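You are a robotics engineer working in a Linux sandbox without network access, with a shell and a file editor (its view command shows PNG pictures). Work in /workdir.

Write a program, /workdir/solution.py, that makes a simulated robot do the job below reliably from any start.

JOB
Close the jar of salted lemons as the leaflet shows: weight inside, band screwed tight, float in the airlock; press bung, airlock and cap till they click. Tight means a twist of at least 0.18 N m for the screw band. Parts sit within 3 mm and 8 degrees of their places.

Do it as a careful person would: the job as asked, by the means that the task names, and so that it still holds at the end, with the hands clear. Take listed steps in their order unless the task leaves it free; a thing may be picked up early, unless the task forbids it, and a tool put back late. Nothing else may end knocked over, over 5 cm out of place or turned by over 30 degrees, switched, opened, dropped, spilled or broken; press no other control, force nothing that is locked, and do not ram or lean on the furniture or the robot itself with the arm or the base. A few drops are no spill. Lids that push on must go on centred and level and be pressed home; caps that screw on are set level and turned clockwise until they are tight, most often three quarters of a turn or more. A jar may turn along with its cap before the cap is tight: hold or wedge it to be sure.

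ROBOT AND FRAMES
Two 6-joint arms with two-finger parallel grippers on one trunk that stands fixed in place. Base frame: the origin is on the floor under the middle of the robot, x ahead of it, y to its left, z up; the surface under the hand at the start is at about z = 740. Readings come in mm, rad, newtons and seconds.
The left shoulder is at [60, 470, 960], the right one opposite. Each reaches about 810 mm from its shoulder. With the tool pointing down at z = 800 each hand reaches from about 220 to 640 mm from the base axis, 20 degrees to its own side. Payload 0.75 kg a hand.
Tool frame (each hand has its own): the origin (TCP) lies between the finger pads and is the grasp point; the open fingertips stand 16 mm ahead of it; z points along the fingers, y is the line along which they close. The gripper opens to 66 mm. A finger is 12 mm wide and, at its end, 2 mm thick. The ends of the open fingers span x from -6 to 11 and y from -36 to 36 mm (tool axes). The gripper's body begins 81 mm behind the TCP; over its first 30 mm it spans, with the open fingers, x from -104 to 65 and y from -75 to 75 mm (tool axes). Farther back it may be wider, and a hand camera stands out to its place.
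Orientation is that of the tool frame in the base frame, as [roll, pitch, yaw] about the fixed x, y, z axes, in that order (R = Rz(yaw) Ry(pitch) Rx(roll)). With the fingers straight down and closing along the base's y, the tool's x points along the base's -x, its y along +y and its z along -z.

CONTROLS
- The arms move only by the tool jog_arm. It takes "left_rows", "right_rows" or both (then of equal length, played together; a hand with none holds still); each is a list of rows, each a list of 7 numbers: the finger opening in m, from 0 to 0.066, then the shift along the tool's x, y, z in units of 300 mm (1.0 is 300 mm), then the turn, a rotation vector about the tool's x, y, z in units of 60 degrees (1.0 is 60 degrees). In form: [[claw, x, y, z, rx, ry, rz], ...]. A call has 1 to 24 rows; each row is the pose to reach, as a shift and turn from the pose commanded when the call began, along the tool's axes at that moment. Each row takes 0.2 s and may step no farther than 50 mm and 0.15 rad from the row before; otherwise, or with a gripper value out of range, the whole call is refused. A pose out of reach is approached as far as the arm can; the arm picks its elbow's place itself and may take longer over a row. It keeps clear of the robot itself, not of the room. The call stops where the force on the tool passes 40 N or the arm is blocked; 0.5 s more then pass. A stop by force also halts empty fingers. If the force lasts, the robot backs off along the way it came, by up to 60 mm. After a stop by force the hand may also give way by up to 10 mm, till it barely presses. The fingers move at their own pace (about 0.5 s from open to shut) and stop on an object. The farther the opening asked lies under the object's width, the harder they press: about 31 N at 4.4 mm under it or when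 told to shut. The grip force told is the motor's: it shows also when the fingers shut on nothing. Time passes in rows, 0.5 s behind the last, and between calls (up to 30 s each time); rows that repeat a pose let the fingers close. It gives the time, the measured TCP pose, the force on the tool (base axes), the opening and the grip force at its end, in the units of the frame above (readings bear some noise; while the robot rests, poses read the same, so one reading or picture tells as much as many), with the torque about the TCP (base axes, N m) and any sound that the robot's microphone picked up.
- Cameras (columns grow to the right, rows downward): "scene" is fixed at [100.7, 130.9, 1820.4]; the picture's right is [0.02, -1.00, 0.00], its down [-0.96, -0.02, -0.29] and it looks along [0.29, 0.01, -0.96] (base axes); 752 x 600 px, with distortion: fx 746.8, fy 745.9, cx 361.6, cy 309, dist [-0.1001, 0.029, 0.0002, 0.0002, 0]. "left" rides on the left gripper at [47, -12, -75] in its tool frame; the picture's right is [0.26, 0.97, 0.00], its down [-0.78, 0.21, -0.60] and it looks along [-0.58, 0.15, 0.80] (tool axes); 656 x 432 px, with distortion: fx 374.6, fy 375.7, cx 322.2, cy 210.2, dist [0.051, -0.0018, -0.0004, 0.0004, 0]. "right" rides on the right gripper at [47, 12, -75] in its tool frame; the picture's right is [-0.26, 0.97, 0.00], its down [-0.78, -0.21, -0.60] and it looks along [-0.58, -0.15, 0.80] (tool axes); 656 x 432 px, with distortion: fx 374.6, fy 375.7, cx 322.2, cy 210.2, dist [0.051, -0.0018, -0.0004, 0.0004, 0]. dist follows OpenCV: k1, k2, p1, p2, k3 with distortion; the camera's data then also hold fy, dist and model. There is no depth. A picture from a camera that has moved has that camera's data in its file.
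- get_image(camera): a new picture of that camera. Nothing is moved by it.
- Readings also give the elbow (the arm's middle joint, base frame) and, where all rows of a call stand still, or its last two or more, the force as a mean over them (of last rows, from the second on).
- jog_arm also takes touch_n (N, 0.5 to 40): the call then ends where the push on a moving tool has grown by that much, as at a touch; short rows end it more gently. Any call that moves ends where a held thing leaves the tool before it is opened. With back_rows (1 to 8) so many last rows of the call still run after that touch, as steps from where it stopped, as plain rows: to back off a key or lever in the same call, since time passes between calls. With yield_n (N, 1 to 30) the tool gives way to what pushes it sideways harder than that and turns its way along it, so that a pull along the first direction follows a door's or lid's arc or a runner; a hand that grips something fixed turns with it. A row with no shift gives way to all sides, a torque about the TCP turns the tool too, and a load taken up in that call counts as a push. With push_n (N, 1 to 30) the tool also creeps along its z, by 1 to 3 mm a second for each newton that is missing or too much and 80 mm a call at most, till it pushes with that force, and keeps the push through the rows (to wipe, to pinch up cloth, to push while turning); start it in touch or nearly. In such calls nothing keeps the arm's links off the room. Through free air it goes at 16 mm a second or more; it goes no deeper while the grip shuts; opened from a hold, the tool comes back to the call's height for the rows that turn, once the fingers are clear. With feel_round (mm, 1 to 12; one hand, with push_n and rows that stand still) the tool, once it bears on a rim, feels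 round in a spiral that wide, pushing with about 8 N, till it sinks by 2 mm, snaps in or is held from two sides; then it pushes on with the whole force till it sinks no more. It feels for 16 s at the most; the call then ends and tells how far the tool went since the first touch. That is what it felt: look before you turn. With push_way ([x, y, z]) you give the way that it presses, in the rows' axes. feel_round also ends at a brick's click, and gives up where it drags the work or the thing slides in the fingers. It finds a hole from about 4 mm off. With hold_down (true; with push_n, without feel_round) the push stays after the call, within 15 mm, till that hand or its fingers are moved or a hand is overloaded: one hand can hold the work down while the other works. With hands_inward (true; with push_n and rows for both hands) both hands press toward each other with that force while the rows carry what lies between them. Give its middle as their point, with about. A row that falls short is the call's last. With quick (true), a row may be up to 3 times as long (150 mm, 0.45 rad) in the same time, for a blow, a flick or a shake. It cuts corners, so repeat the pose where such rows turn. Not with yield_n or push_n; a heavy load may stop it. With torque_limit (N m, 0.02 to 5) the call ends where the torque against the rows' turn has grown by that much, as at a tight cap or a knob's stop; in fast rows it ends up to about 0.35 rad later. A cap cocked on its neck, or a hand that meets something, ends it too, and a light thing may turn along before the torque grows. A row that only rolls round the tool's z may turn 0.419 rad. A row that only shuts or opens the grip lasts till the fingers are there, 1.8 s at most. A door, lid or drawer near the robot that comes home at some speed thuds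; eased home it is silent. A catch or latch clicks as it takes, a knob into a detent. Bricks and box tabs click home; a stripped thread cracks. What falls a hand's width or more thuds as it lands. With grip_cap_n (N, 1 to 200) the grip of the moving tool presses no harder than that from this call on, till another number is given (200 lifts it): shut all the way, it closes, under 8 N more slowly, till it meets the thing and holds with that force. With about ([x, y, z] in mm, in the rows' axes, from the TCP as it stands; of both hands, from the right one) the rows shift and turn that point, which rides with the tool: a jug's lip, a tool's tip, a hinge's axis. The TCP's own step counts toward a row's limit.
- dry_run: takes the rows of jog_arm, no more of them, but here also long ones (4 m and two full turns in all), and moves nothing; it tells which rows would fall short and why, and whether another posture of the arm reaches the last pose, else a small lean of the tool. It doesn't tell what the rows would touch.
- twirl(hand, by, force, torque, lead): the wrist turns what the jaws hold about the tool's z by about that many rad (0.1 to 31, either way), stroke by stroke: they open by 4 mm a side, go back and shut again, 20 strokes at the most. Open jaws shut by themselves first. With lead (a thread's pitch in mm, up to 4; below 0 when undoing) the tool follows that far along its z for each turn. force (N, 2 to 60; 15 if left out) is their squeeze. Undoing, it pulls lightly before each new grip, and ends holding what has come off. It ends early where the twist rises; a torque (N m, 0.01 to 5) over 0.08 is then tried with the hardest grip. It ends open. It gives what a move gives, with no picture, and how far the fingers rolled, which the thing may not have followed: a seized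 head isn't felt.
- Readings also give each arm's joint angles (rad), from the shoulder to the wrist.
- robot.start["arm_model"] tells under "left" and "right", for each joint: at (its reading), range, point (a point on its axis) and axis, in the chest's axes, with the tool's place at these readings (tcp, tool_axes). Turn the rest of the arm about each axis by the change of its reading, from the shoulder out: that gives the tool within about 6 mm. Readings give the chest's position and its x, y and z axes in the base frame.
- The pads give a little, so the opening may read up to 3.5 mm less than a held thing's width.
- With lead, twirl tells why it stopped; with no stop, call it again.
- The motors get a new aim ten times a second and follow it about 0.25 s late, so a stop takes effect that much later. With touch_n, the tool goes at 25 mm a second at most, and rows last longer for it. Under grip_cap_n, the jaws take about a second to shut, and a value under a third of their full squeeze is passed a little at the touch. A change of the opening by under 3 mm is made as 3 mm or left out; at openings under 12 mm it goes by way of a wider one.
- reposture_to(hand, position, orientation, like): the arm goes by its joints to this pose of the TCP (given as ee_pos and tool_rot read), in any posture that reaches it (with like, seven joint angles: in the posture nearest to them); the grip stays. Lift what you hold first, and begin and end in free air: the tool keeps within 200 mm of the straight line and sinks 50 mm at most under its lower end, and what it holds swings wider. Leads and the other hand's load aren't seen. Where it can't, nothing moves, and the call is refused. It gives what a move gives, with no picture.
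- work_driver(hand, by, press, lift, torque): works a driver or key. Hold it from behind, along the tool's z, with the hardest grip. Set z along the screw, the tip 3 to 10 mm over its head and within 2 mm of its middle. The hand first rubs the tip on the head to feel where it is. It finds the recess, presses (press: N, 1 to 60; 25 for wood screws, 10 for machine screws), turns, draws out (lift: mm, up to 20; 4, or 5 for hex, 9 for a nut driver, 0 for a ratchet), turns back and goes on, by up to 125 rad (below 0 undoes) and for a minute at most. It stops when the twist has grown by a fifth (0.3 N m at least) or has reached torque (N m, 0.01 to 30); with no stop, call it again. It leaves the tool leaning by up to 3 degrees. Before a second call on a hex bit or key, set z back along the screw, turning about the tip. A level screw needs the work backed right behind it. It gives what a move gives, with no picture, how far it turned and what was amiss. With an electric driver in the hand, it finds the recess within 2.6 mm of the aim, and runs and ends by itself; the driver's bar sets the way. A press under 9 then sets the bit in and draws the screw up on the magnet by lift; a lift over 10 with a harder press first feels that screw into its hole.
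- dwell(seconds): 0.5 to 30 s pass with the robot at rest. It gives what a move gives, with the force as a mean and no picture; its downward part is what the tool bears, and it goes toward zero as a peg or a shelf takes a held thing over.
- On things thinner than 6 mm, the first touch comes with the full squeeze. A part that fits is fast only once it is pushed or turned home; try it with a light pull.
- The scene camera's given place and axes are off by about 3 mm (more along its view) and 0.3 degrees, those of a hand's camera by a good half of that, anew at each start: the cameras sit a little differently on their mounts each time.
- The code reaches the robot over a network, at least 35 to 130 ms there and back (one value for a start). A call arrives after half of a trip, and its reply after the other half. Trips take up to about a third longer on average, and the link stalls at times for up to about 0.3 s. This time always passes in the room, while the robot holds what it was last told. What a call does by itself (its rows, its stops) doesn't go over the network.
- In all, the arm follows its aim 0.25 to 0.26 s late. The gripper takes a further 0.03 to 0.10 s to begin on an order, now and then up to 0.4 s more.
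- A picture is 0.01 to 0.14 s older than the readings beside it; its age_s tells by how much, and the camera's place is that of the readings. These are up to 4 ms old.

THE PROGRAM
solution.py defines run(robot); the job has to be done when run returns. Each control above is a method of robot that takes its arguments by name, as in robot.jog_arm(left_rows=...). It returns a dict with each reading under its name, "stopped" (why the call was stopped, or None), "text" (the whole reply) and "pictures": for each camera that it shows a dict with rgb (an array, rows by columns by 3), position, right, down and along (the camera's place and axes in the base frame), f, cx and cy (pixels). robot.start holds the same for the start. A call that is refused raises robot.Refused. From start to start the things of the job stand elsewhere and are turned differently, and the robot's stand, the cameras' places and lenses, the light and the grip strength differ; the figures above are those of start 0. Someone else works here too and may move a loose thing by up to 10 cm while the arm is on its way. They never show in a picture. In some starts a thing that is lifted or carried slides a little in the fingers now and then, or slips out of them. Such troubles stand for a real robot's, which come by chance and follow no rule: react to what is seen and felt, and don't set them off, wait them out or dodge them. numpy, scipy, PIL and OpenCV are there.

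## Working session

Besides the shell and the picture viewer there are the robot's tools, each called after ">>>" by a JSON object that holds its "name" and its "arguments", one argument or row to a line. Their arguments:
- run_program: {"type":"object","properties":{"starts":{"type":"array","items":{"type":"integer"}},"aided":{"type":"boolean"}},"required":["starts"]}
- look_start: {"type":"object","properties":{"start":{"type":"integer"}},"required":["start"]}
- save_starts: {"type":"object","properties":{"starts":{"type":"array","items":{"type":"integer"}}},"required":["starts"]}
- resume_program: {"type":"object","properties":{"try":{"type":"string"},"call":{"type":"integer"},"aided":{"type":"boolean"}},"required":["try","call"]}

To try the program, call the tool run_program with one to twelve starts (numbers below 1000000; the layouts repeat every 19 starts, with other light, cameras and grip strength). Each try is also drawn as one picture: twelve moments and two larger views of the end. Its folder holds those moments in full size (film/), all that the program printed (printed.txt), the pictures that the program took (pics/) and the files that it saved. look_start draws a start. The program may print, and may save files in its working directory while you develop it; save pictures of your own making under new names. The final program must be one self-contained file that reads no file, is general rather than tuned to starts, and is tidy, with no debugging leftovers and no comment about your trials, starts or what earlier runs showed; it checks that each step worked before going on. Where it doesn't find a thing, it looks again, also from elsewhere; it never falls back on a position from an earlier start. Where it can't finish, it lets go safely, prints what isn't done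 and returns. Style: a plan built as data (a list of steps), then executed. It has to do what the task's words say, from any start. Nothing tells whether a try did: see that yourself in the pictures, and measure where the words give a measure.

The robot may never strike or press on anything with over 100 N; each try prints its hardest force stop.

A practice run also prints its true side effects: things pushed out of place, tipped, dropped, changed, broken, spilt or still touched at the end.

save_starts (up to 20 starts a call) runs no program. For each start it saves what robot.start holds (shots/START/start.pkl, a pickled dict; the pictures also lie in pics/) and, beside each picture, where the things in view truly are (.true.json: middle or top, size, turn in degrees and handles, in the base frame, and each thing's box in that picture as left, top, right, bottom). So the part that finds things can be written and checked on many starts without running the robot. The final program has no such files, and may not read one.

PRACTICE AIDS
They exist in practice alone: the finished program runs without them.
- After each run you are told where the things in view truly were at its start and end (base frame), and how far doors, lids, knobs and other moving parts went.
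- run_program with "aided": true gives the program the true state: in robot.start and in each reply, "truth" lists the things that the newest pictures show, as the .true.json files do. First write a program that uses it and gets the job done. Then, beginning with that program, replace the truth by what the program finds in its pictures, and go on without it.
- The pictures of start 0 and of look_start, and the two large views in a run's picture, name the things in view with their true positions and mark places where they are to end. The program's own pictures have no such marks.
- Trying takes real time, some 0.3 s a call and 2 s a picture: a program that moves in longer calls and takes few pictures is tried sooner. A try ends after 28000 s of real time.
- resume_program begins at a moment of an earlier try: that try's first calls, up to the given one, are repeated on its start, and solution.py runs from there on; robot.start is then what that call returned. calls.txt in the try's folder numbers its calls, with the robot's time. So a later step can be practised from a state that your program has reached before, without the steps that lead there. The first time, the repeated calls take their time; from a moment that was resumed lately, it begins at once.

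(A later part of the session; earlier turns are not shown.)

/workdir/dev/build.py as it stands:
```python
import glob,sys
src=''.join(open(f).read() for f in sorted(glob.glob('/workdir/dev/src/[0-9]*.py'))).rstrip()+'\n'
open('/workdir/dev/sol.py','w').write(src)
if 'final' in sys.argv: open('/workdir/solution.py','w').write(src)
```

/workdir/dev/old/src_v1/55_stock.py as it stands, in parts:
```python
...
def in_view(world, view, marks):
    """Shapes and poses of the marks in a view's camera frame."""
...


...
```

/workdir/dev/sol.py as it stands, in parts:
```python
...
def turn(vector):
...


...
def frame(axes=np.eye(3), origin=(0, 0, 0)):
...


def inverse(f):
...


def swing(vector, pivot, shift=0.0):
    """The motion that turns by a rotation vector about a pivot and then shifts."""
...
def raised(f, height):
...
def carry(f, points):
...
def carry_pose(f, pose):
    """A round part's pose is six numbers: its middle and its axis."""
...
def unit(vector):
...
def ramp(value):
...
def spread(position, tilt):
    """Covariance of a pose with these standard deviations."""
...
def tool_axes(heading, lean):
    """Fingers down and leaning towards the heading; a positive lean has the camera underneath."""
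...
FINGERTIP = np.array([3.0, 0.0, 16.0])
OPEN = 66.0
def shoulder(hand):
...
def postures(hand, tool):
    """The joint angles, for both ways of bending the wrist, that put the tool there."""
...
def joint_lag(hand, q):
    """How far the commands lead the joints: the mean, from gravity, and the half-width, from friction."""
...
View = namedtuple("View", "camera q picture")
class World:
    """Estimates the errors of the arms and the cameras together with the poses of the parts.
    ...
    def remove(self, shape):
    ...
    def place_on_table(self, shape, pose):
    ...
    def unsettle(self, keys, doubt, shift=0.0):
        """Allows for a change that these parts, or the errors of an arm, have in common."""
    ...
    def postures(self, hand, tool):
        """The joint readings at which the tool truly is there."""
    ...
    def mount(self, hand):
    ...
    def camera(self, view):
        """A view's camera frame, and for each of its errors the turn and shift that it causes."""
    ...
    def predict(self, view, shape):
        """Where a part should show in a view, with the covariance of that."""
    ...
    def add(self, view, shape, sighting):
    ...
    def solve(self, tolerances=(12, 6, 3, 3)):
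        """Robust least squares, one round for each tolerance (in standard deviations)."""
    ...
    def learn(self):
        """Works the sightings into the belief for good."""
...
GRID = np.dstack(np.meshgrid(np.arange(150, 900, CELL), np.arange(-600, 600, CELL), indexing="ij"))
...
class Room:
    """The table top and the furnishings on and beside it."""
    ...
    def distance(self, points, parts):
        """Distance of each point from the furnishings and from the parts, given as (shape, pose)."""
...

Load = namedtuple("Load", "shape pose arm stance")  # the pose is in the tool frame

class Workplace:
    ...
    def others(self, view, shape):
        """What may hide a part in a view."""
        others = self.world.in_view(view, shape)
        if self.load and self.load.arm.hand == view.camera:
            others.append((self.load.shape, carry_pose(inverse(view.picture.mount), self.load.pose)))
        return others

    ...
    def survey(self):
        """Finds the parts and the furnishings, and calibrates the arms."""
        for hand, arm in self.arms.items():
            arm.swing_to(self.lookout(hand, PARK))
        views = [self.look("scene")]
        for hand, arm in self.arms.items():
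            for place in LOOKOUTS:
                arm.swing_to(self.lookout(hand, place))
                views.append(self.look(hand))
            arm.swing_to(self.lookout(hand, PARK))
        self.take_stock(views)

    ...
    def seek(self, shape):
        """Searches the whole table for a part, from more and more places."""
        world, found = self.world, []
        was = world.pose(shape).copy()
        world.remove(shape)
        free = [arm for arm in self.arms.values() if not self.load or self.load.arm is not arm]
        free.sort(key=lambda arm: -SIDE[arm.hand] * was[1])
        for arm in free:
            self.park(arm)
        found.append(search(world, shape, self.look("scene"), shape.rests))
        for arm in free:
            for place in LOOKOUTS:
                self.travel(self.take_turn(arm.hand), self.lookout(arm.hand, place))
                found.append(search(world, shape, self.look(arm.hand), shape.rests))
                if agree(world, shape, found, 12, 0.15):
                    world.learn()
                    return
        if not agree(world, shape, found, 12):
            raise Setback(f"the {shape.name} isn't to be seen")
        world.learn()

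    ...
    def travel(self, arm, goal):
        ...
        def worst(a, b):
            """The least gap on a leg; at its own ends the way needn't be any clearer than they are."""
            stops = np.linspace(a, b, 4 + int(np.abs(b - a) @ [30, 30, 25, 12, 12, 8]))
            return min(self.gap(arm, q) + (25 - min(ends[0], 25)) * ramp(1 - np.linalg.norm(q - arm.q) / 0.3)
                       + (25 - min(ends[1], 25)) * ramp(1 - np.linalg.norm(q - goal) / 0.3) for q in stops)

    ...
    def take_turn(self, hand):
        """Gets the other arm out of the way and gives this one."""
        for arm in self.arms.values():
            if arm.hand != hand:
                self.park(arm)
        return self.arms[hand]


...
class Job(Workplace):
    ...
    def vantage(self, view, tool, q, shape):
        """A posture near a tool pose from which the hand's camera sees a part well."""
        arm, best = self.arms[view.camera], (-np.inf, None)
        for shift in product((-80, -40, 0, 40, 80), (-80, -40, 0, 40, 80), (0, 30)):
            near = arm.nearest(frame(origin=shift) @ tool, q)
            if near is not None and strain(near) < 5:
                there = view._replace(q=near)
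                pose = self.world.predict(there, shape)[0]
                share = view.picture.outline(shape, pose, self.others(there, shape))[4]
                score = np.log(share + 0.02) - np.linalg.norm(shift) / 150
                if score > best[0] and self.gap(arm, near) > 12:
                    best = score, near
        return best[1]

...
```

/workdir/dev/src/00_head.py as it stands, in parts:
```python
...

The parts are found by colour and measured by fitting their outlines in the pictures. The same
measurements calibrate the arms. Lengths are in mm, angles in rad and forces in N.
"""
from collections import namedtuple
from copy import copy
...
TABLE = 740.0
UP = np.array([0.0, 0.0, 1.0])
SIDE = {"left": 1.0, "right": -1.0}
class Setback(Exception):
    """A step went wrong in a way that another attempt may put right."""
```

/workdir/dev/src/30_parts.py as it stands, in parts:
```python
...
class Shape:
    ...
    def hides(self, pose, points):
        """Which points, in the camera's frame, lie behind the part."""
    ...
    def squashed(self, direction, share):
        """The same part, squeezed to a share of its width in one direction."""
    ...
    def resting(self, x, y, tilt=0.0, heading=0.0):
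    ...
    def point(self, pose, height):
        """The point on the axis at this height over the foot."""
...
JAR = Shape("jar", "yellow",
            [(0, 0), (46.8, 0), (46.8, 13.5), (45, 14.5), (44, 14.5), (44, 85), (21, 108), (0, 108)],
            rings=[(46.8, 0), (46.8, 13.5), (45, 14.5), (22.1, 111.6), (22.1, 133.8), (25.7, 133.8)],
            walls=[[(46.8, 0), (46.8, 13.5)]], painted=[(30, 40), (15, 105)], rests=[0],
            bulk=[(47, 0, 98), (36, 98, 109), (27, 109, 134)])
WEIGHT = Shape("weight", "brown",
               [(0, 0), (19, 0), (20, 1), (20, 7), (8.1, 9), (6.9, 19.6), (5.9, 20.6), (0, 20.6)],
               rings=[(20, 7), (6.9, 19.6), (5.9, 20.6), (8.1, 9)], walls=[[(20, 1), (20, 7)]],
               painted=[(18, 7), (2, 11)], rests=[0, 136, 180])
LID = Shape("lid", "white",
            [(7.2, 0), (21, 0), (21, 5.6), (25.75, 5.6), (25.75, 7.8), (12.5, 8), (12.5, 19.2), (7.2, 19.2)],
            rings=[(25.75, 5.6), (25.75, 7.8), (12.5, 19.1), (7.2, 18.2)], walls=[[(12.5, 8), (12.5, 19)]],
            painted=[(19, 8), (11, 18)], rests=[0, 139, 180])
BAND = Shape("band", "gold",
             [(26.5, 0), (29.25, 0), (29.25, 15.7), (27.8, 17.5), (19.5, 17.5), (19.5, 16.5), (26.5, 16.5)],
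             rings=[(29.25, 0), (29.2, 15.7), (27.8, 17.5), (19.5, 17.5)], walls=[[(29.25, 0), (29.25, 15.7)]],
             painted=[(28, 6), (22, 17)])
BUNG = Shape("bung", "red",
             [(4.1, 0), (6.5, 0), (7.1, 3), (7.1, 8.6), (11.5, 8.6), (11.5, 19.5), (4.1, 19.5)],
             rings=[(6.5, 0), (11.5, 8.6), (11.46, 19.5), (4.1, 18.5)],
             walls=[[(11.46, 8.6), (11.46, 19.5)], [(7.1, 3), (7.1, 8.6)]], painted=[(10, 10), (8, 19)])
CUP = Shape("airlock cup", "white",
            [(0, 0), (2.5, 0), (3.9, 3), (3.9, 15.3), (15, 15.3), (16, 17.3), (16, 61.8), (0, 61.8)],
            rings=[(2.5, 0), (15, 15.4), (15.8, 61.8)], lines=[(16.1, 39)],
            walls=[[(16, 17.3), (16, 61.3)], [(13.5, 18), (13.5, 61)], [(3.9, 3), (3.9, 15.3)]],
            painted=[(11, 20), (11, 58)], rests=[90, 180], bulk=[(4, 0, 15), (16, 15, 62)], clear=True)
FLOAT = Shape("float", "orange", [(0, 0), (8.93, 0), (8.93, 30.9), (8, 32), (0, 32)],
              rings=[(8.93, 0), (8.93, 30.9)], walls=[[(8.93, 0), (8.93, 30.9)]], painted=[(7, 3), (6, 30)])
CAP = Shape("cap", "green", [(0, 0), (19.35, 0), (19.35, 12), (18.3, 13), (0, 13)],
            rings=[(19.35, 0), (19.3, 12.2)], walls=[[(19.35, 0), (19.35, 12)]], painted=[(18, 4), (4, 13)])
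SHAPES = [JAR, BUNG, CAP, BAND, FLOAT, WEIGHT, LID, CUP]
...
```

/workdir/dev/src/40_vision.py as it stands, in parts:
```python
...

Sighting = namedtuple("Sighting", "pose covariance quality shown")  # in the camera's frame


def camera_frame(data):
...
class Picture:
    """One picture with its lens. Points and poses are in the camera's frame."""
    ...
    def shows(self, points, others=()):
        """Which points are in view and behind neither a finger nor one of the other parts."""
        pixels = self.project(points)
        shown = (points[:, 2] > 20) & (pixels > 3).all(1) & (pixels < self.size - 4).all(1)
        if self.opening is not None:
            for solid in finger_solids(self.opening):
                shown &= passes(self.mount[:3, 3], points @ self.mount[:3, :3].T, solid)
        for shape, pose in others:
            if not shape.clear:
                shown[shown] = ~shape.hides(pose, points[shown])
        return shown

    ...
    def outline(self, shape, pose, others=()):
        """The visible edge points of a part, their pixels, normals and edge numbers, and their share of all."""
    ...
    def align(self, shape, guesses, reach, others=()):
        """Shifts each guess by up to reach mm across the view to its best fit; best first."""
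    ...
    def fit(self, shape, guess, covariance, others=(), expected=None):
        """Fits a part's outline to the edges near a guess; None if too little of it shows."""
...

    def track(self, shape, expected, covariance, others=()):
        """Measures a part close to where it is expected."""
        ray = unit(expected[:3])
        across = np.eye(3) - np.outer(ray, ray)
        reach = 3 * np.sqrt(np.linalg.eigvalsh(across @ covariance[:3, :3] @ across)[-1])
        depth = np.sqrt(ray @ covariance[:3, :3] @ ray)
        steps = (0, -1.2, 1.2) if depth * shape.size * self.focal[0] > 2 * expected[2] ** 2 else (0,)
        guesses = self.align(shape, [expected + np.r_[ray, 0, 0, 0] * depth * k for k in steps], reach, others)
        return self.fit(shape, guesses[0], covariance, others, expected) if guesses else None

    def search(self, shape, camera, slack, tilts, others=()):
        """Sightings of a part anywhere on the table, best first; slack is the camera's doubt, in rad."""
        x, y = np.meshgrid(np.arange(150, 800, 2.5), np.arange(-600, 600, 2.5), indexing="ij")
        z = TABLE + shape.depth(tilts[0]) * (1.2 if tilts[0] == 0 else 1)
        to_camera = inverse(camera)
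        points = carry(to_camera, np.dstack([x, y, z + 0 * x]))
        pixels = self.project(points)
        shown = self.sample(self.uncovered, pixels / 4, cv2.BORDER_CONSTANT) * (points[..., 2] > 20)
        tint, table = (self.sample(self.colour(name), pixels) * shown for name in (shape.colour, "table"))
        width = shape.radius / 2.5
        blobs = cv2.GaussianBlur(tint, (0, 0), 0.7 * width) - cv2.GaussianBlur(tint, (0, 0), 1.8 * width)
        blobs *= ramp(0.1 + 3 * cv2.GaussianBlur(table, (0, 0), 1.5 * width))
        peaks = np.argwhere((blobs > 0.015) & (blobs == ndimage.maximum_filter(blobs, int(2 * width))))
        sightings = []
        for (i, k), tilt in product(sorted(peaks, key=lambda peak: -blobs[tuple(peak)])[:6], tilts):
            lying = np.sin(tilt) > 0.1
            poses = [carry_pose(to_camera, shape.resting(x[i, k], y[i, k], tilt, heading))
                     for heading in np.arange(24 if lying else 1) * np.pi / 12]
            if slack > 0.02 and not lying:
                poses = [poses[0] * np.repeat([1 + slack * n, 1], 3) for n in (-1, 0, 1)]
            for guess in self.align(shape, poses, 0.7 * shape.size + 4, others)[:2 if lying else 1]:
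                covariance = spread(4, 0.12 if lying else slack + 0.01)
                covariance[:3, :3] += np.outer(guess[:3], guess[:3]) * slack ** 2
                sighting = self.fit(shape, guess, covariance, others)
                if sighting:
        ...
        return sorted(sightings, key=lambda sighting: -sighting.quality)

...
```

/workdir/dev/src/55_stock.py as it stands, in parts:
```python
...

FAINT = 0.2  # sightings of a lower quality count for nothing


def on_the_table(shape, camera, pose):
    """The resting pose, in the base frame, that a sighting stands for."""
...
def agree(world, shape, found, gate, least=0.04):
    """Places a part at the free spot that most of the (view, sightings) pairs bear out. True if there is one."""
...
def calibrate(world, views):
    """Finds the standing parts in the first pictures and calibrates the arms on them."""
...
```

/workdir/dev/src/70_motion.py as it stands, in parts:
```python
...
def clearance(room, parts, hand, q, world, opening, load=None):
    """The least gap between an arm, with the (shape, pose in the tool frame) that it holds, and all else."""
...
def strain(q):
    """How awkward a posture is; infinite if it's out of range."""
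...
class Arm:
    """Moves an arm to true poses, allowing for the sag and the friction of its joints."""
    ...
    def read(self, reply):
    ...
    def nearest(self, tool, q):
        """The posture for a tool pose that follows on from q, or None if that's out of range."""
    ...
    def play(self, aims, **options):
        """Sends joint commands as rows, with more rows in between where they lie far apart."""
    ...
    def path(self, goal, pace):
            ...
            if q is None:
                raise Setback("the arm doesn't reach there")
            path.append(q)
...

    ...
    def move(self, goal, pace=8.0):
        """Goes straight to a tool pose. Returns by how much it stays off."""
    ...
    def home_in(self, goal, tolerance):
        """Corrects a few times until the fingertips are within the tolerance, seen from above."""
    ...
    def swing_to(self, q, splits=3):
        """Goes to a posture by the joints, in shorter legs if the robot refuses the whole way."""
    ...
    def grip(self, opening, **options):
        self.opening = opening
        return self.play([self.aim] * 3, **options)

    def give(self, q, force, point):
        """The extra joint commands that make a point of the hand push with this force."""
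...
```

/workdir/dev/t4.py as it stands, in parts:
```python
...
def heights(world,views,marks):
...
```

View /workdir/tmp/v.png

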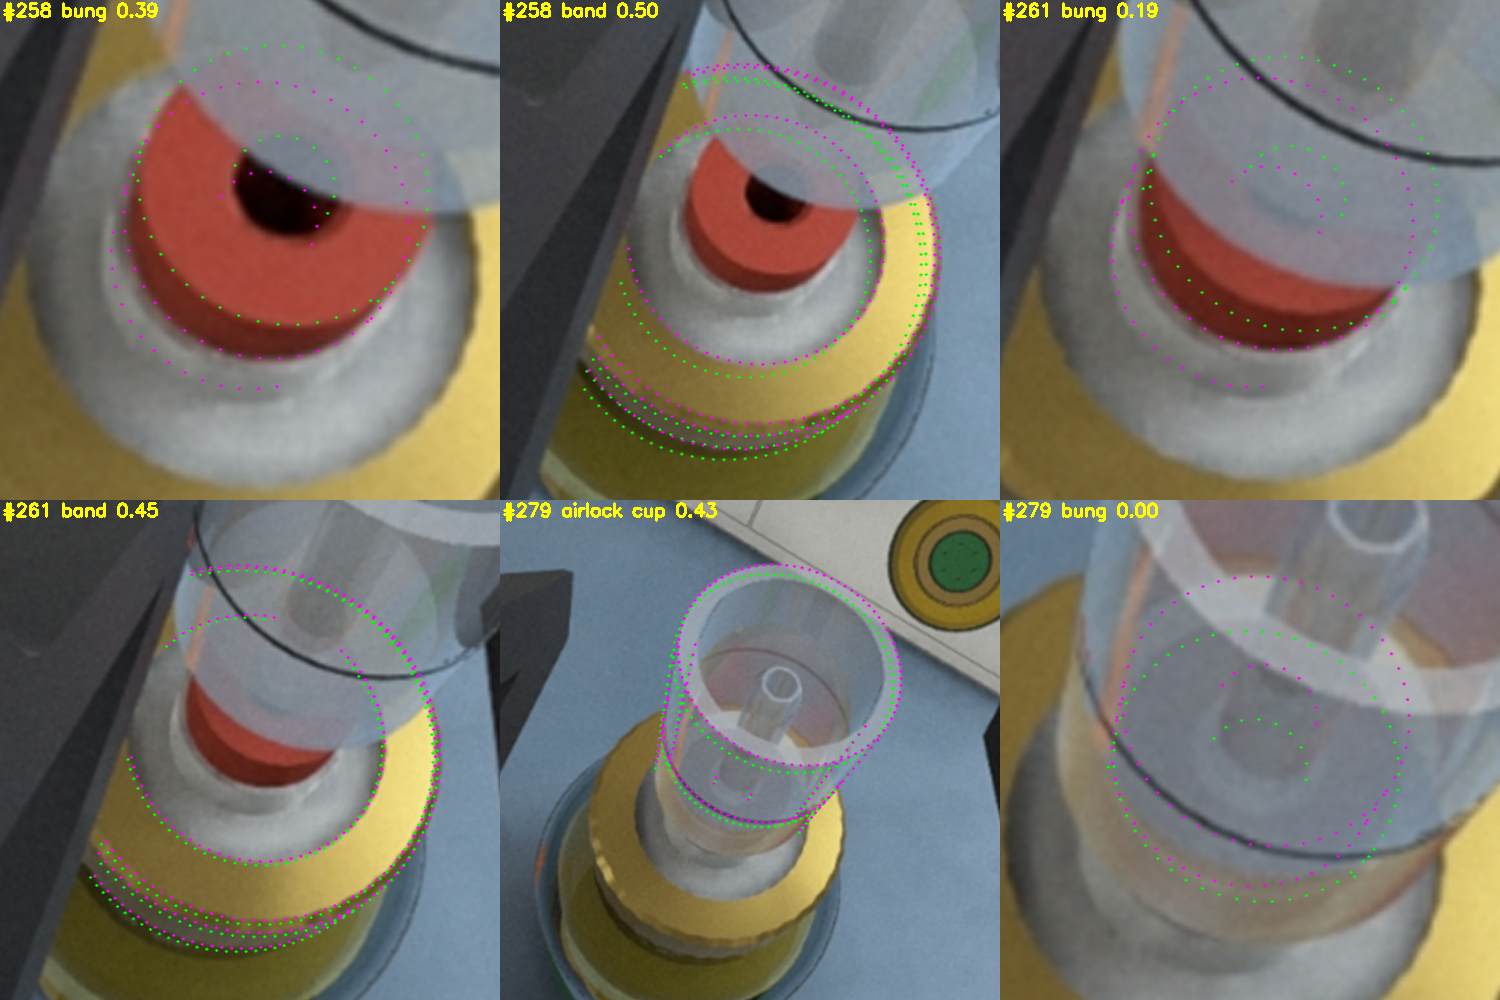

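```bash
cd /workdir && cp -r dev/src dev/old/src_v2 && python - <<'E'
p='dev/src/30_parts.py'; s=open(p).read()
s=s.replace("(16, 17.3), (16, 61.8), (0, 61.8)],","(16, 17.3), (16, 61.8), (13.5, 61.8),\n             (13.5, 17.5), (0, 17.5)],").replace("(15.8, 61.8)], lines","(15.8, 61.8), (13.5, 61.8)], lines")
open(p,'w').write(s)
p='dev/src/40_vision.py'; s=open(p).read()
s=s.replace("""            if not shape.clear:
                shown[shown] = ~shape.hides(pose, points[shown])
""","""            shown[shown] = ~shape.hides(pose, points[shown])
""")
a=s.index("    def track("); b=s.index("    def search(")
s=s[:a]+'''    def track(self, shape, expected, covariance, others=()):
        """Measures a part close to where it is expected."""
        ray = unit(expected[:3])
        across = np.eye(3) - np.outer(ray, ray)
        reach = 3 * np.sqrt(np.linalg.eigvalsh(across @ covariance[:3, :3] @ across)[-1])
        depth = np.sqrt(ray @ covariance[:3, :3] @ ray)
        steps = (0, -1.2, 1.2) if depth * shape.size * self.focal[0] > 2 * expected[2] ** 2 else (0,)
        guesses = [expected + np.r_[ray, 0, 0, 0] * depth * k for k in steps]
        square = np.eye(3) - np.outer(expected[3:], expected[3:])
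        variances, directions = np.linalg.eigh(square @ covariance[3:, 3:] @ square)
        for variance, direction in zip(variances, directions.T):
            if variance > 0.12 ** 2:
                guesses = [np.r_[guess[:3], unit(guess[3:] + k * np.sqrt(variance) * direction)]
                           for guess in guesses for k in (0, -1, 1, -2, 2)]
        guesses = self.align(shape, guesses, reach, others)
        return self.fit(shape, guesses[0], covariance, others, expected) if guesses else None

    def recognise(self, shape, expectations, others=()):
        """The best sighting for some pairs of pose and covariance, favouring the earlier; None if it's faint."""
        best, least = None, FAINT + 0.05
        for pose, covariance in expectations:
            sighting = self.track(shape, pose, covariance, others)
            if sighting and sighting.quality > least:
                best, least = sighting, sighting.quality + 0.06
        return best

'''+s[b:]
s=s.replace('''  # in the camera's frame
''','''  # in the camera's frame
FAINT = 0.2  # sightings of a lower quality count for nothing
''',1)
open(p,'w').write(s)
p='dev/src/55_stock.py'; s=open(p).read()
s=s.replace('''FAINT = 0.2  # sightings of a lower quality count for nothing


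''','')
open(p,'w').write(s)
E
cat > dev/src/75_grasp.py <<'E'
# ---------------------------------------------------------------- choosing a grasp

PINCH = np.array([3.0, 0.0, 12.0])  # the point of the tool frame that lies on a held part's axis
BLOCKED = 10.0  # the cost of a stance in which the arm would touch something

# A part is this wide between the fingers, whose tips stay above the floor (a height over its foot).
# The leans are angles between the fingers and its axis, in degrees; some grips can't seat the part.
Grip = namedtuple("Grip", "width floor leans force seats", defaults=[200, True])
FROM_ABOVE = tuple(range(-48, 49, 8))
FROM_THE_SIDE = (-60, -70, -80, -90)

Stance = namedtuple("Stance", "cost hand grip lean heading q opening")


def grasp(shape, pose, grip, lean, heading):
    """The tool frame that holds a part in this pose."""
    side = np.cross(UP, pose[3:]) if abs(pose[5]) < 0.9 else np.cross(pose[3:], [1.0, 0, 0])
    axes = np.c_[np.cross(unit(side), pose[3:]), unit(side), pose[3:]] @ tool_axes(heading, lean)
    return frame(axes, shape.point(pose, grip.floor + 6 + 3 * abs(np.sin(lean))) - axes @ PINCH)


def best_stance(world, room, parts, hand, shape, pose, grip, lean, rise):
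    """The best way for a hand to hold a part in a pose at this lean and rise by that much, or None."""
    options = []
    for heading in np.arange(36) * np.pi / 18:
        tool = grasp(shape, pose, grip, lean, heading)
        if tool[2, 2] < 0.1:
            for pair in zip(world.postures(hand, tool), world.postures(hand, raised(tool, rise))):
                if np.abs(pair[1] - pair[0]).max() < 0.6:
                    options += [(max(map(strain, pair)) + extra, heading, pair, min(grip.width + spare, OPEN))
                                for spare, extra in ((16, 0.0), (9, 1.0))]
    best = None
    for cost, heading, pair, opening in sorted(options, key=lambda option: option[0]):
        if cost >= (best.cost if best else BLOCKED):
            break
        gap = min(clearance(room, parts, hand, q, world, opening) for q in pair)
        cost += 3 * max(0, 1 - gap / 12) ** 2 + BLOCKED * (gap < 0)
        if best is None or cost < best.cost:
            best = Stance(cost, hand, grip, lean, heading, pair[0], opening)
    return best


def effort(stance):
    """A stance's cost, and more for slanting fingers where upright ones are best."""
    return stance.cost + (stance.grip.leans is FROM_ABOVE) * (stance.lean / 0.5) ** 2


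def best_transfer(takes, puts):
    """Of two lists of stances, the best pair with the same hold on the part: (cost, take, put)."""
    pairs = [(effort(take) + put.cost, take, put) for take in takes for put in puts if take[1:4] == put[1:4]]
    return min(pairs, key=lambda pair: pair[0], default=(np.inf, None, None))


E
cat > dev/src/80_work.py <<'E'
# ---------------------------------------------------------------- looking and moving about

# Tool poses for the left hand, mirrored for the right: x, y, z, heading and lean.
PARK = (270, 440, 1040, -0.3, 0.0)
LOOKOUTS = [(350, 330, 980, 0.0, -0.1), (320, 120, 980, 0.0, -0.1), (300, 200, 970, -0.9, 0.1),
            (500, 260, 990, -1.8, 0.0)]

Load = namedtuple("Load", "shape pose arm stance")  # the pose is in the tool frame


class Workplace:
    """The robot at the table: what it knows, how it looks and how it gets about."""

    def __init__(self, robot):
        self.robot = robot
        self.world = World(robot.start)
        self.arms = {hand: Arm(robot, self.world, hand) for hand in SIDE}
        self.room = None
        self.load = None

    def view(self, camera, data):
        if camera == "scene":
            return View(camera, None, Picture(data))
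        arm = self.arms[camera]
        return View(camera, arm.q, Picture(data, self.world.mount(camera), arm.width))

    def look(self, camera):
        return self.view(camera, self.robot.get_image(camera=camera)["pictures"][camera])

    def carried(self, arm):
        """The shape that an arm carries and its pose in the tool frame, or None."""
        return self.load[:2] if self.load and self.load.arm is arm else None

    def others(self, view, shape):
        """What may hide a part in a view."""
        others = self.world.in_view(view, shape)
        if self.carried(self.arms.get(view.camera)):
            others.append((self.load.shape, carry_pose(inverse(view.picture.mount), self.load.pose)))
        return others

    def measure(self, view, shape, doubts):
        """Measures a part within one of these doubts of where it's believed to be. Returns the sighting."""
        pose, covariance = self.world.predict(view, shape)
        others = self.others(view, shape)
        if pose[2] < 40 or view.picture.outline(shape, pose, others)[4] < 0.2:
            return None
        sighting = view.picture.recognise(shape, [(pose, 2 * covariance + doubt) for doubt in doubts], others)
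        if sighting:
            self.world.add(view, shape, sighting)
        return sighting

    def inspect(self, arm, shapes, slack=1.0):
        """Measures parts from where a hand is. Returns the view and the parts that it shows."""
        view, seen = self.look(arm.hand), []
        self.world.unsettle([arm.hand], np.repeat([0.001, 0.0, 0.3, 0.0], [6, 3, 3, 6]))
        for shape in shapes:
            if self.measure(view, shape, [spread(0.5 if seen else slack, 0.02)]):
                seen.append(shape)
                self.world.solve((6, 3))
        self.world.learn()
        return view, seen

    def lookout(self, hand, place, rise=0):
        x, y, z, heading, lean = place
        tool = frame(tool_axes(heading * SIDE[hand], lean), [x, y * SIDE[hand], z + rise])
        return min(self.world.postures(hand, tool), key=lambda q: abs(q[3]))

    def survey(self):
        """Finds the parts and the furnishings, and calibrates the arms."""
        for hand, arm in self.arms.items():
            arm.swing_to(self.lookout(hand, PARK))
        views = [self.look("scene")]
        for hand, arm in self.arms.items():
            for place in LOOKOUTS:
                arm.swing_to(self.lookout(hand, place))
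                views.append(self.look(hand))
            arm.swing_to(self.lookout(hand, PARK))
        self.take_stock(views)

    def take_stock(self, views):
        world = self.world
        calibrate(world, views)
        for shape in SHAPES:
            if shape not in world.placed:
                agree(world, shape, [search(world, shape, view, shape.rests[:1]) for view in views], 12)
                world.solve()
        world.sightings = []
        for view, shape in product(views, world.placed):
            self.measure(view, shape, [spread(1.5, 0.02)])
        world.learn()
        self.room = Room(world, views)

    def seek(self, shape):
        """Searches the whole table for a part, from more and more places."""
        world = self.world
        arms = sorted(self.arms.values(), key=lambda arm: -SIDE[arm.hand] * world.pose(shape)[1])
        for arm in arms:
            self.park(arm)
        found = [search(world, shape, self.look("scene"), shape.rests)]
        for arm, place in product(arms, LOOKOUTS):
            if agree(world, shape, found, 12, 0.15):
                break
            if not self.carried(arm):
                self.take_turn(arm.hand).grip(OPEN)
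                self.travel(arm, self.lookout(arm.hand, place, 25))
                found.append(search(world, shape, self.look(arm.hand), shape.rests))
        else:
            if not agree(world, shape, found, 12):
                raise Setback(f"the {shape.name} isn't to be seen")
        world.learn()

    def gap(self, arm, q):
        return clearance(self.room, self.world.parts(), arm.hand, q, self.world, arm.width, self.carried(arm))

    def above(self, arm, q, height):
        """A posture this much higher, drawn towards the shoulder if need be."""
        tool = self.world.tool(arm.hand, q)
        for inward in (0.0, 0.1, 0.2, 0.3):
            shift = height * UP + inward * (shoulder(arm.hand) - tool[:3, 3]) * [1, 1, 0]
            higher = arm.nearest(frame(origin=shift) @ tool, q)
            if higher is not None and strain(higher) < np.inf and np.abs(higher - q).max() < 1.5:
                return higher
        return q

    def travel(self, arm, goal):
        """Goes to a posture by the shortest of some ways that keeps off the table and clear of everything."""
        def lifted(q, extra):
            height = extra + max(0, TABLE + 105 - self.world.tool(arm.hand, q)[2, 3])
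            return [self.above(arm, q, height)] if height > 10 else []

        def worst(a, b):
            """The least gap on a leg; at its own ends the way needn't be any clearer than they are."""
            stops = np.linspace(a, b, 4 + int(np.abs(b - a) @ [30, 30, 25, 12, 12, 8]))
            return min(self.gap(arm, q) + sum(excuse * ramp(1 - np.linalg.norm(q - end) / 0.3) for end, excuse in ends)
                       for q in stops)

        if goal is None:
            raise Setback("the arm doesn't reach there")
        ends, best = [(q, max(0, 25 - self.gap(arm, q))) for q in (arm.q, goal)], (-np.inf,)
        for first, second in sorted(product((0, 60, 130, 220), repeat=2), key=sum):
            way = lifted(arm.q, first) + lifted(goal, second) + [goal]
            least = min(worst(a, b) for a, b in zip([arm.q] + way, way))
            if least > best[0]:
                best = least, way
            if least > 20:
                break
        for q in best[1]:
            arm.swing_to(q)
        return best[0]

    def park(self, arm):
        q = self.lookout(arm.hand, PARK)
        if np.abs(q - arm.q).max() > 0.1:
            self.travel(arm, q)

    def take_turn(self, hand):
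        """Gets the other arm out of the way and gives this one."""
        for arm in self.arms.values():
            if arm.hand != hand:
                self.park(arm)
        return self.arms[hand]

    def vantage(self, arm, tool, q, shape):
        """A posture near a tool pose from which the hand's camera sees a part well."""
        view, best = self.view(arm.hand, self.robot.start["pictures"][arm.hand]), (-np.inf, None)
        for shift in product((-80, -40, 0, 40, 80), (-80, -40, 0, 40, 80), (0, 30)):
            near = arm.nearest(frame(origin=shift) @ tool, q)
            if near is not None and strain(near) < 6:
                there = view._replace(q=near)
                pose = self.world.predict(there, shape)[0]
                share = view.picture.outline(shape, pose, self.others(there, shape))[4]
                score = np.log(share + 0.02) - np.linalg.norm(shift) / 150
                if score > best[0] and self.gap(arm, near) > 10:
                    best = score, near
        return best[1]


E
cat > dev/src/83_hands.py <<'E'
# ---------------------------------------------------------------- taking parts and setting them down

GRIPS = {WEIGHT: [Grip(14, 9.5, FROM_ABOVE)],
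         LID: [Grip(25, 8.5, FROM_ABOVE)],
         BAND: [Grip(58.5, 2.0, FROM_ABOVE)],
         BUNG: [Grip(23, 9.5, FROM_ABOVE, force=6)],
         CUP: [Grip(32, 22.0, FROM_THE_SIDE), Grip(32, 32.0, FROM_THE_SIDE), Grip(8, -2.2, (115, -115), seats=False)],
         FLOAT: [Grip(18, 22.0, FROM_ABOVE)],
         CAP: [Grip(38.7, 1.0, FROM_ABOVE)]}


class Hands(Workplace):
    """Handling of loose parts."""

    def stances(self, shape, pose, grips, rise, left_out=(), hands=SIDE):
        parts = self.world.parts(shape, *left_out)
        found = [best_stance(self.world, self.room, parts, hand, shape, pose, grip, np.radians(lean), rise)
                 for hand, grip in product(hands, grips) for lean in grip.leans]
        return [stance for stance in found if stance]

    def stances_as_held(self, pose, rise, left_out=()):
        """The stance, if there is one, that brings the load to a pose with the hold that it has."""
        shape, _, arm, held = self.load
        stance = best_stance(self.world, self.room, self.world.parts(*left_out), arm.hand, shape, pose,
                             held.grip, held.lean, rise)
        return [stance] if stance else []

    def confirm(self, arm, shape, company):
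        """Measures a part from close by, and forgets its place if it isn't there."""
        world = self.world
        view = self.inspect(arm, company, 2.0)[0]
        pose = world.pose(shape).copy()
        sighting = self.measure(view, shape, [spread(2, 0.02), spread(5, 0.13)])
        if shape.clear and abs(pose[5]) < 0.5:
            reverse = np.r_[shape.point(pose, 0.75 * shape.height), -pose[3:]]
            guess = carry_pose(inverse(world.camera(view)[0]), reverse), spread(3, 0.05)
            rival = view.picture.recognise(shape, [guess], self.others(view, shape))
            if rival and rival.quality > (sighting.quality + 0.03 if sighting else 0.33):
                world.place_on_table(shape, reverse)
                world.add(view, shape, rival)
                world.learn()
                raise Setback(f"the {shape.name} lies the other way round")
        if not sighting:
            world.remove(shape)
            raise Setback(f"the {shape.name} isn't where it was")
        world.unsettle([shape], [2, 2, 0, 0.1, 0.1, 0] if abs(pose[5]) < 0.9 else [2, 2, 0, 0, 0, 0])
        world.learn()

    def take_hold(self, shape, stance, company=()):
        """Looks at a part from close by and closes the fingers on it. Returns the load that it makes."""
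        arm, world = self.take_turn(stance.hand), self.world

        def goal():
            return grasp(shape, world.pose(shape), stance.grip, stance.lean, stance.heading)

        pose = world.pose(shape)
        rise = pose[2] + shape.depth(np.arccos(np.clip(-pose[5], -1, 1))) + 12 - carry(goal(), FINGERTIP)[2]
        arm.grip(stance.opening)
        self.travel(arm, arm.nearest(raised(goal(), rise + 8), stance.q))
        arm.move(raised(goal(), rise))
        self.confirm(arm, shape, company)
        arm.home_in(raised(goal(), rise - 7), 1.2)
        arm.move(raised(goal(), 4))
        if arm.move(goal())[2] > 2 and arm.move(goal())[2] > 3:
            raise Setback("the fingers are in touch with something")
        pose = carry_pose(inverse(arm.tool), world.pose(shape)) * [1, 0, 1, 1, 0, 1]
        arm.grip(0.0, grip_cap_n=stance.grip.force)
        load = Load(shape, np.r_[pose[:3], unit(pose[3:])], arm, stance)
        if not self.holds(load):
            raise Setback(f"the fingers didn't get the {shape.name}")
        return load

    @staticmethod
    def holds(load):
        return 0.6 * load.stance.grip.width - 1 < load.arm.width < load.stance.grip.width + 2

    def pick(self, shape, stance, company=()):
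        self.load = self.take_hold(shape, stance, company)
        self.world.remove(shape)
        arm = self.load.arm
        arm.move(raised(arm.tool, 35))
        self.measure_load(self.look(arm.hand))

    def measure_load(self, view):
        """Measures how the load sits in the fingers, where it may have slid or swung."""
        shape, pose, arm, stance = self.load
        if not self.holds(self.load):
            raise Setback(f"the {shape.name} has slipped out")
        to_camera = inverse(view.picture.mount)
        shape = shape.squashed(to_camera[:3, 1], min(1.0, (arm.width + 2) / stance.grip.width))
        both = np.kron(np.eye(2), to_camera[:3, :3])
        sighting = view.picture.recognise(shape, [
            (carry_pose(to_camera, pose), both @ np.diag(np.square([shift, 0.7, shift, tilt, 0.03, tilt])) @ both.T)
            for shift, tilt in ((1.5, 0.08), (4, 0.2))])
        if sighting:
            self.load = self.load._replace(pose=carry_pose(view.picture.mount, sighting.pose))

    def holding_at(self, stance, target):
        """The tool frame, as near to the stance as may be, that brings the load to the target pose."""
        planned = grasp(self.load.shape, target, stance.grip, stance.lean, stance.heading)[:3, :3]
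        axis = planned @ self.load.pose[3:]
        normal = np.cross(axis, target[3:])
        axes = turn(unit(normal) * np.arctan2(np.linalg.norm(normal), axis @ target[3:])) @ planned
        return frame(axes, target[:3] - axes @ self.load.pose[:3])

    def let_go(self, load, rise):
        arm = load.arm
        arm.move(arm.tool)
        arm.grip(min(OPEN, max(12.0, load.stance.grip.width + 8)))
        self.load = None
        arm.move(raised(arm.tool, rise))

    def free_spots(self, shape):
        """Some places on the table with room round them and within easy reach, the best first."""
        cells = GRID[::5, ::5].reshape(-1, 2)
        room = self.room.distance(np.c_[cells, np.full(len(cells), TABLE + 10)], self.world.parts(shape))
        room = np.minimum(room, self.room.inland[::5, ::5].ravel() - 20) - shape.size
        score = np.where(room > 10, np.minimum(room, 45) - 0.1 * np.linalg.norm(cells - [400, 0], axis=1), -np.inf)
        for _ in range(10):
            if score.max() > -np.inf:
                spot = cells[score.argmax()]
                score[np.linalg.norm(cells - spot, axis=1) < 50] = -np.inf
                yield spot

    def set_down(self, onward=lambda pose: 0.0):
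        """Sets the load on the table, where the cost of taking it onward is low."""
        shape, _, arm, _ = self.load
        best = (np.inf,)
        for tilt, spot in product(shape.rests, list(self.free_spots(shape))):
            poses = [shape.resting(*spot, tilt, heading)
                     for heading in np.arange(8 if np.sin(tilt) > 0.1 else 1) * np.pi / 4]
            options = [(stance.cost, stance, pose) for pose in poses for stance in self.stances_as_held(pose, 40)]
            cost, stance, pose = min(options, key=lambda option: option[0], default=(np.inf, None, None))
            if cost < min(best[0], BLOCKED):
                best = min(best, (cost + min(onward(pose), BLOCKED), stance, pose), key=lambda option: option[0])
            if best[0] < 4:
                break
        if best[0] == np.inf:
            raise Setback(f"there's no room for the {shape.name}")
        _, stance, pose = best
        self.travel(arm, arm.nearest(raised(self.holding_at(stance, pose), 30), stance.q))
        self.measure_load(self.look(arm.hand))
        arm.move(raised(self.holding_at(stance, pose), 6))
        arm.move(self.holding_at(stance, pose), 2)
        self.world.place(shape, carry_pose(arm.tool, self.load.pose), [3, 3, 1, 0.05, 0.05, 0.05])
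        self.let_go(self.load, 30)


E
cat > dev/src/85_job.py <<'E'
# ---------------------------------------------------------------- the job

Step = namedtuple("Step", "action shape")
PLAN = [Step("place", WEIGHT), Step("place", LID), Step("place", BAND), Step("screw", BAND),
        Step("place", BUNG), Step("press", BUNG), Step("place", CUP), Step("press", CUP),
        Step("place", FLOAT), Step("place", CAP), Step("press", CAP)]
ATTEMPTS = 8

# Heights of a part's foot over the table: where it can first touch on its way down, where the fingers
# leave it, where it then rests, and where it ends. Fingertips that press it home stand a span apart.
Seat = namedtuple("Seat", "onto entry leave rest home span", defaults=[None])
SEATS = {WEIGHT: Seat(JAR, 134.0, 114.0, 104.5, 104.5),
         LID: Seat(JAR, 134.0, 128.2, 129.0, 129.0),
         BAND: Seat(JAR, 136.5, 129.0, 129.5, 122.4),
         BUNG: Seat(LID, 148.5, 141.0, 141.5, 140.0, 12.0),
         CUP: Seat(BUNG, 159.5, 145.0, 145.5, 144.0, 26.0),
         FLOAT: Seat(CUP, 205.8, 185.0, 161.5, 161.5),
         CAP: Seat(CUP, 205.8, 197.0, 197.0, 195.0, 20.0)}
PITCH = 5.0  # of the band's thread
TWIST = 0.33  # N m at which the band counts as tight


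class Job(Hands):
    """The steps of the plan. The stack holds the parts on the jar, with the height of each one's foot."""

    def __init__(self, robot):
        super().__init__(robot)
        self.stack = {JAR: 0.0}
        self.done = set()
        self.turned = 0.0

    def seat(self, shape, height):
        """The pose of a part on its way into its seat, with its foot at this height."""
        return np.r_[self.world.pose(SEATS[shape].onto)[:2], TABLE + height + shape.height / 2, UP]

    def pin(self, shape, height):
        """Notes that a part sits on the jar."""
        self.stack[shape] = height
        self.world.place(shape, self.seat(shape, height), [0.5, 0.5, 0.6, 0.005, 0.005, 0.005], SEATS[shape].onto)

    def unpin(self, shape):
        self.stack.pop(shape, None)
        self.done.discard(Step("place", shape))

    def landmarks(self, *left_out):
        """The parts of the stack that can be seen, the plainest first."""
        return [shape for shape in (BAND, JAR, LID, CUP, BUNG) if shape in self.stack and shape not in left_out]

    def jostle(self):
        """Allows for the jar having been pushed a little."""
        self.world.unsettle(list(self.stack), [1.5, 1.5, 0, 0, 0, 0])

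    def find_jar(self):
        if JAR not in self.world.placed:
            for shape in self.stack:
                self.world.remove(shape)
            self.seek(JAR)
            for shape, height in list(self.stack.items())[1:]:
                self.pin(shape, height)

    def check_jar(self, arm, slack=1.0, left_out=None):
        """Measures the jar and what is on it, and forgets its place if it isn't there. Returns the view."""
        view, seen = self.inspect(arm, self.landmarks(left_out), slack)
        if not seen:
            self.world.remove(JAR)
            raise Setback("the jar isn't where it was")
        return view

    # ------------------------------------------------------------ placing

    def fetch(self, shape):
        """Picks up a part, by way of a better place if need be. Returns the stance for seating it."""
        seat = SEATS[shape]
        target, rise = self.seat(shape, seat.leave), seat.entry - seat.leave + 25
        grips = [grip for grip in GRIPS[shape] if grip.seats]
        if self.load:
            for put in self.stances_as_held(target, rise, self.stack):
                if put.cost < BLOCKED and put.grip.seats:
                    return put
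        puts = self.stances(shape, target, grips, rise, self.stack)

        def onward(pose):
            return best_transfer(self.stances(shape, pose, grips, 40), puts)[0]

        for _ in range(3):
            if self.load:
                self.set_down(onward)
            if shape not in self.world.placed:
                self.seek(shape)
            pose = self.world.pose(shape)
            beneath = self.landmarks() if pose[2] > TABLE + 80 else []
            takes = self.stances(shape, pose, GRIPS[shape], 40, beneath and self.stack)
            cost, take, put = best_transfer(takes, puts)
            if not takes:
                raise Setback(f"the {shape.name} is out of reach")
            self.pick(shape, take if cost < BLOCKED else min(takes, key=effort), beneath)
            if cost < BLOCKED:
                return put
        raise Setback(f"no hold on the {shape.name} suits its seat")

    def insert(self, shape, put):
        """Brings the load over its seat and lowers it in, trying again a little aside if it lands on the rim."""
        arm, seat = self.load.arm, SEATS[shape]

        def goal(height):
            return self.holding_at(put, self.seat(shape, height))

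        self.take_turn(arm.hand)
        self.travel(arm, self.vantage(arm, goal(seat.entry + 25), put.q, self.landmarks()[0]))
        self.measure_load(self.check_jar(arm, 2.0))
        arm.move(goal(seat.entry + 20))
        for offset in [(0, 0), (0, 0), (1.2, 0), (-0.6, 1), (-0.6, -1), (0, 0)]:
            aside = frame(origin=[*offset, 0])
            arm.move(goal(seat.entry + 8))
            self.measure_load(self.inspect(arm, self.landmarks())[0])
            arm.home_in(aside @ goal(seat.entry + 2.5), 0.7)
            if arm.move(aside @ goal(seat.entry - 4.5), 2)[2] < 2.5:
                arm.move(goal(seat.leave), 3)
                return
            self.jostle()
        arm.move(goal(seat.entry + 20))
        self.set_down()
        raise Setback(f"the {shape.name} doesn't go in")

    def check_seat(self, arm, shape, low, high):
        """Checks that a part sits centred and level on the jar, with its foot between two heights."""
        world = self.world
        self.jostle()
        self.pin(shape, (low + high) / 2)
        arm.grip(OPEN)
        for rise in (0, 40):
            self.travel(arm, self.vantage(arm, raised(arm.tool, rise), arm.q, shape))
            view = self.inspect(arm, self.landmarks(shape), 2.0)[0]
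            sighting = self.measure(view, shape, [spread(2, 0.05), spread(6, 0.15)])
            if sighting:
                break
        else:
            self.unpin(shape)
            world.remove(shape)
            raise Setback(f"the {shape.name} isn't on the jar")
        pose = carry_pose(world.camera(view)[0], sighting.pose)
        height, aside = pose[2] - TABLE - shape.height / 2, np.linalg.norm((pose - world.pose(JAR))[:2])
        if aside > 3 or pose[5] < np.cos(np.radians(8)) or not low - 3 < height < high + 3:
            self.unpin(shape)
            world.place(shape, pose, [1, 1, 1, 0.03, 0.03, 0.03], JAR)
            raise Setback(f"the {shape.name} sits askew")
        self.pin(shape, np.clip(height, low, high))
        world.add(view, shape, sighting)
        world.learn()
        return height, aside, np.degrees(np.arccos(pose[5]))

    def place(self, shape):
        """Puts a part in its seat; one that pushes on is pressed as far as the grip allows."""
        seat = SEATS[shape]
        self.insert(shape, self.fetch(shape))
        load = self.load
        if seat.span and self.push(load.arm, self.seat(shape, seat.home)[:3], min(22, 2 * load.stance.grip.force)):
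            self.done.add(Step("press", shape))
        self.let_go(load, 30)
        self.check_seat(load.arm, shape, seat.home if seat.span else seat.rest,
                        seat.home if Step("press", shape) in self.done else seat.rest)

    # ------------------------------------------------------------ pressing

    @staticmethod
    def push(arm, point, most):
        """Presses a point down harder and harder. True if something clicks."""
        for force in np.arange(most, 7, -4)[::-1]:
            reply = arm.press(arm.tool, force, point)
            if any(sound in reply["text"].partition("heard:")[2] for sound in ("snap", "click")):
                return True
            if reply["stopped"]:
                break
        return False

    def press(self, shape):
        """Presses on the top of a part with the fingertips until it clicks."""
        seat, world = SEATS[shape], self.world
        stances = self.stances(shape, world.pose(shape), [Grip(seat.span, shape.height, FROM_ABOVE)], 30, self.stack)
        if not stances:
            raise Setback(f"the {shape.name} is out of reach")
        stance = min(stances, key=lambda option: option.cost + (option.lean / 0.3) ** 2)
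        arm = self.take_turn(stance.hand)
        axes, corner = tool_axes(stance.heading, stance.lean), FINGERTIP + [5 * np.sign(stance.lean), 0, 0]

        def goal(height):
            return frame(axes, shape.point(world.pose(shape), shape.height + height) - axes @ corner)

        arm.grip(OPEN)
        self.travel(arm, self.vantage(arm, goal(20), stance.q, self.landmarks()[0]))
        self.check_jar(arm, 2.0)
        arm.grip(seat.span)
        arm.move(goal(15))
        arm.home_in(goal(4), 1.0)
        arm.move(goal(-1), 2)
        clicked = self.push(arm, carry(arm.tool, corner), 34)
        arm.move(raised(arm.tool, 25))
        self.check_seat(arm, shape, seat.home, seat.home if clicked else seat.rest)
        if not clicked:
            raise Setback(f"the {shape.name} hasn't clicked")

    # ------------------------------------------------------------ screwing

    def turning_range(self, arm, tool, q, pivot, way):
        """How far a hand can go round the upright through the pivot, to 0.1 rad, and the posture there."""
        parts = self.world.parts(*self.stack)
        for count in range(70):
            tool = swing(0.1 * way * UP, pivot) @ tool
            pair = [arm.nearest(raised(tool, height), q) for height in (0, 35)]
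            if (any(ahead is None or strain(ahead) > 4 for ahead in pair) or np.abs(pair[0] - q).max() > 0.3
                    or clearance(self.room, parts, arm.hand, pair[0], self.world, OPEN) < 8):
                break
            q = pair[0]
        return 0.1 * count, q

    def turning_stance(self, shape):
        """The stance from which a hand can best turn a part on the jar clockwise."""
        pose, options = self.world.pose(shape), []
        for stance in self.stances(shape, pose, GRIPS[shape], 35, self.stack):
            arm, tool = self.arms[stance.hand], grasp(shape, pose, *stance[2:5])
            (back, q), (ahead, _) = (self.turning_range(arm, tool, stance.q, pose[:3], way) for way in (1, -1))
            options.append(stance._replace(cost=effort(stance) + 2 / (back + ahead + 0.01),
                                           heading=stance.heading + back, q=q))
        if not options:
            raise Setback(f"the {shape.name} is out of reach")
        return min(options, key=lambda option: option.cost)

    def twist(self, arm, pivot):
        """Turns clockwise as far as the arm can, pressing the jar down so that it stays. Returns the angle."""
        start, path = arm.tool, [arm.q]
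        for angle in np.arange(0.1, self.turning_range(arm, start, arm.q, pivot, -1)[0] + 0.05, 0.1):
            path.append(arm.nearest(swing(-angle * UP, pivot, -angle * PITCH / 2 / np.pi * UP) @ start, path[-1]))
            if path[-1] is None:
                path.pop()
                break
        aims = [aim + arm.give(q, -10 * UP, pivot) for aim, q in zip(arm.aims(path), path)]
        arm.play(aims[:1] * 2)
        arm.play(aims[1:] + aims[-1:], torque_limit=TWIST)
        change = arm.tool[:3, :3] @ start[:3, :3].T
        return (0.3 - np.arctan2(change[1, 0], change[0, 0])) % (2 * np.pi) - 0.3

    def screw(self, shape):
        """Turns the band stroke by stroke until it is down and has twice withstood the twist."""
        seat, stance, withstood = SEATS[shape], self.turning_stance(shape), 0
        while withstood < 2:
            if self.turned > 25:
                raise Setback(f"the {shape.name} doesn't get tight")
            load = self.take_hold(shape, stance, [LID])
            angle = self.twist(load.arm, self.world.pose(shape)[:3])
            withstood = withstood + 1 if "torque" in (load.arm.reply["stopped"] or "") else 0
            self.turned += max(angle, 0.2)
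            self.jostle()
            self.pin(shape, max(seat.home, self.stack[shape] - angle * PITCH / 2 / np.pi))
            self.let_go(load, 25)
        self.check_seat(load.arm, shape, seat.home, seat.home)

    # ------------------------------------------------------------ working through the plan

    def recover(self):
        """Opens the hands that carry nothing and lifts both clear."""
        if self.load and not self.holds(self.load):
            self.load = None
        for arm in self.arms.values():
            if not self.carried(arm) and arm.opening == 0:
                arm.aim = arm.q + joint_lag(arm.hand, arm.q)[0]
                arm.grip(min(OPEN, arm.width + 12))
            if arm.tool[2, 3] < TABLE + 260:
                arm.move(self.world.tool(arm.hand, self.above(arm, arm.q, 70)))

    def work(self):
        """Carries out the first step that isn't done, until none is left."""
        self.survey()
        attempts = Counter()
        while self.undone():
            step = self.undone()[0]
            attempts[step] += 1
            try:
                if attempts[step] > 1:
                    self.recover()
                self.find_jar()
                getattr(self, step.action)(step.shape)
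                self.done.add(step)
            except Setback as setback:
                print(f"{step.action} the {step.shape.name}: {setback}")
                if attempts[step] == ATTEMPTS:
                    raise

    def undone(self):
        return [step for step in PLAN if step not in self.done]

    def withdraw(self):
        """Sets down what is still held and takes the hands clear."""
        self.recover()
        if self.load:
            self.set_down()
        for arm in self.arms.values():
            self.park(arm)


def run(robot):
    job = Job(robot)
    for task in (job.work, job.withdraw):
        try:
            task()
        except (Setback, robot.Refused) as failure:
            print(f"Giving up: {failure}")
    for step in job.undone():
        print(f"Not done: {step.action} the {step.shape.name}")
E
sed -i 's/from collections import namedtuple/from collections import Counter, namedtuple/' dev/src/00_head.py
python - <<'E'
p='/workdir/dev/src/70_motion.py'; s=open(p).read()
s=s.replace('''        self.opening = opening
        return self.play([self.aim] * 3, **options)
''','''        if opening != self.opening:
            self.opening = opening
            self.play([self.aim] * 3, **options)
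''')
open(p,'w').write(s)
E
python dev/build.py; python -c "import sys; sys.path.insert(0,'dev'); import sol"
```

```text
(no output)
```

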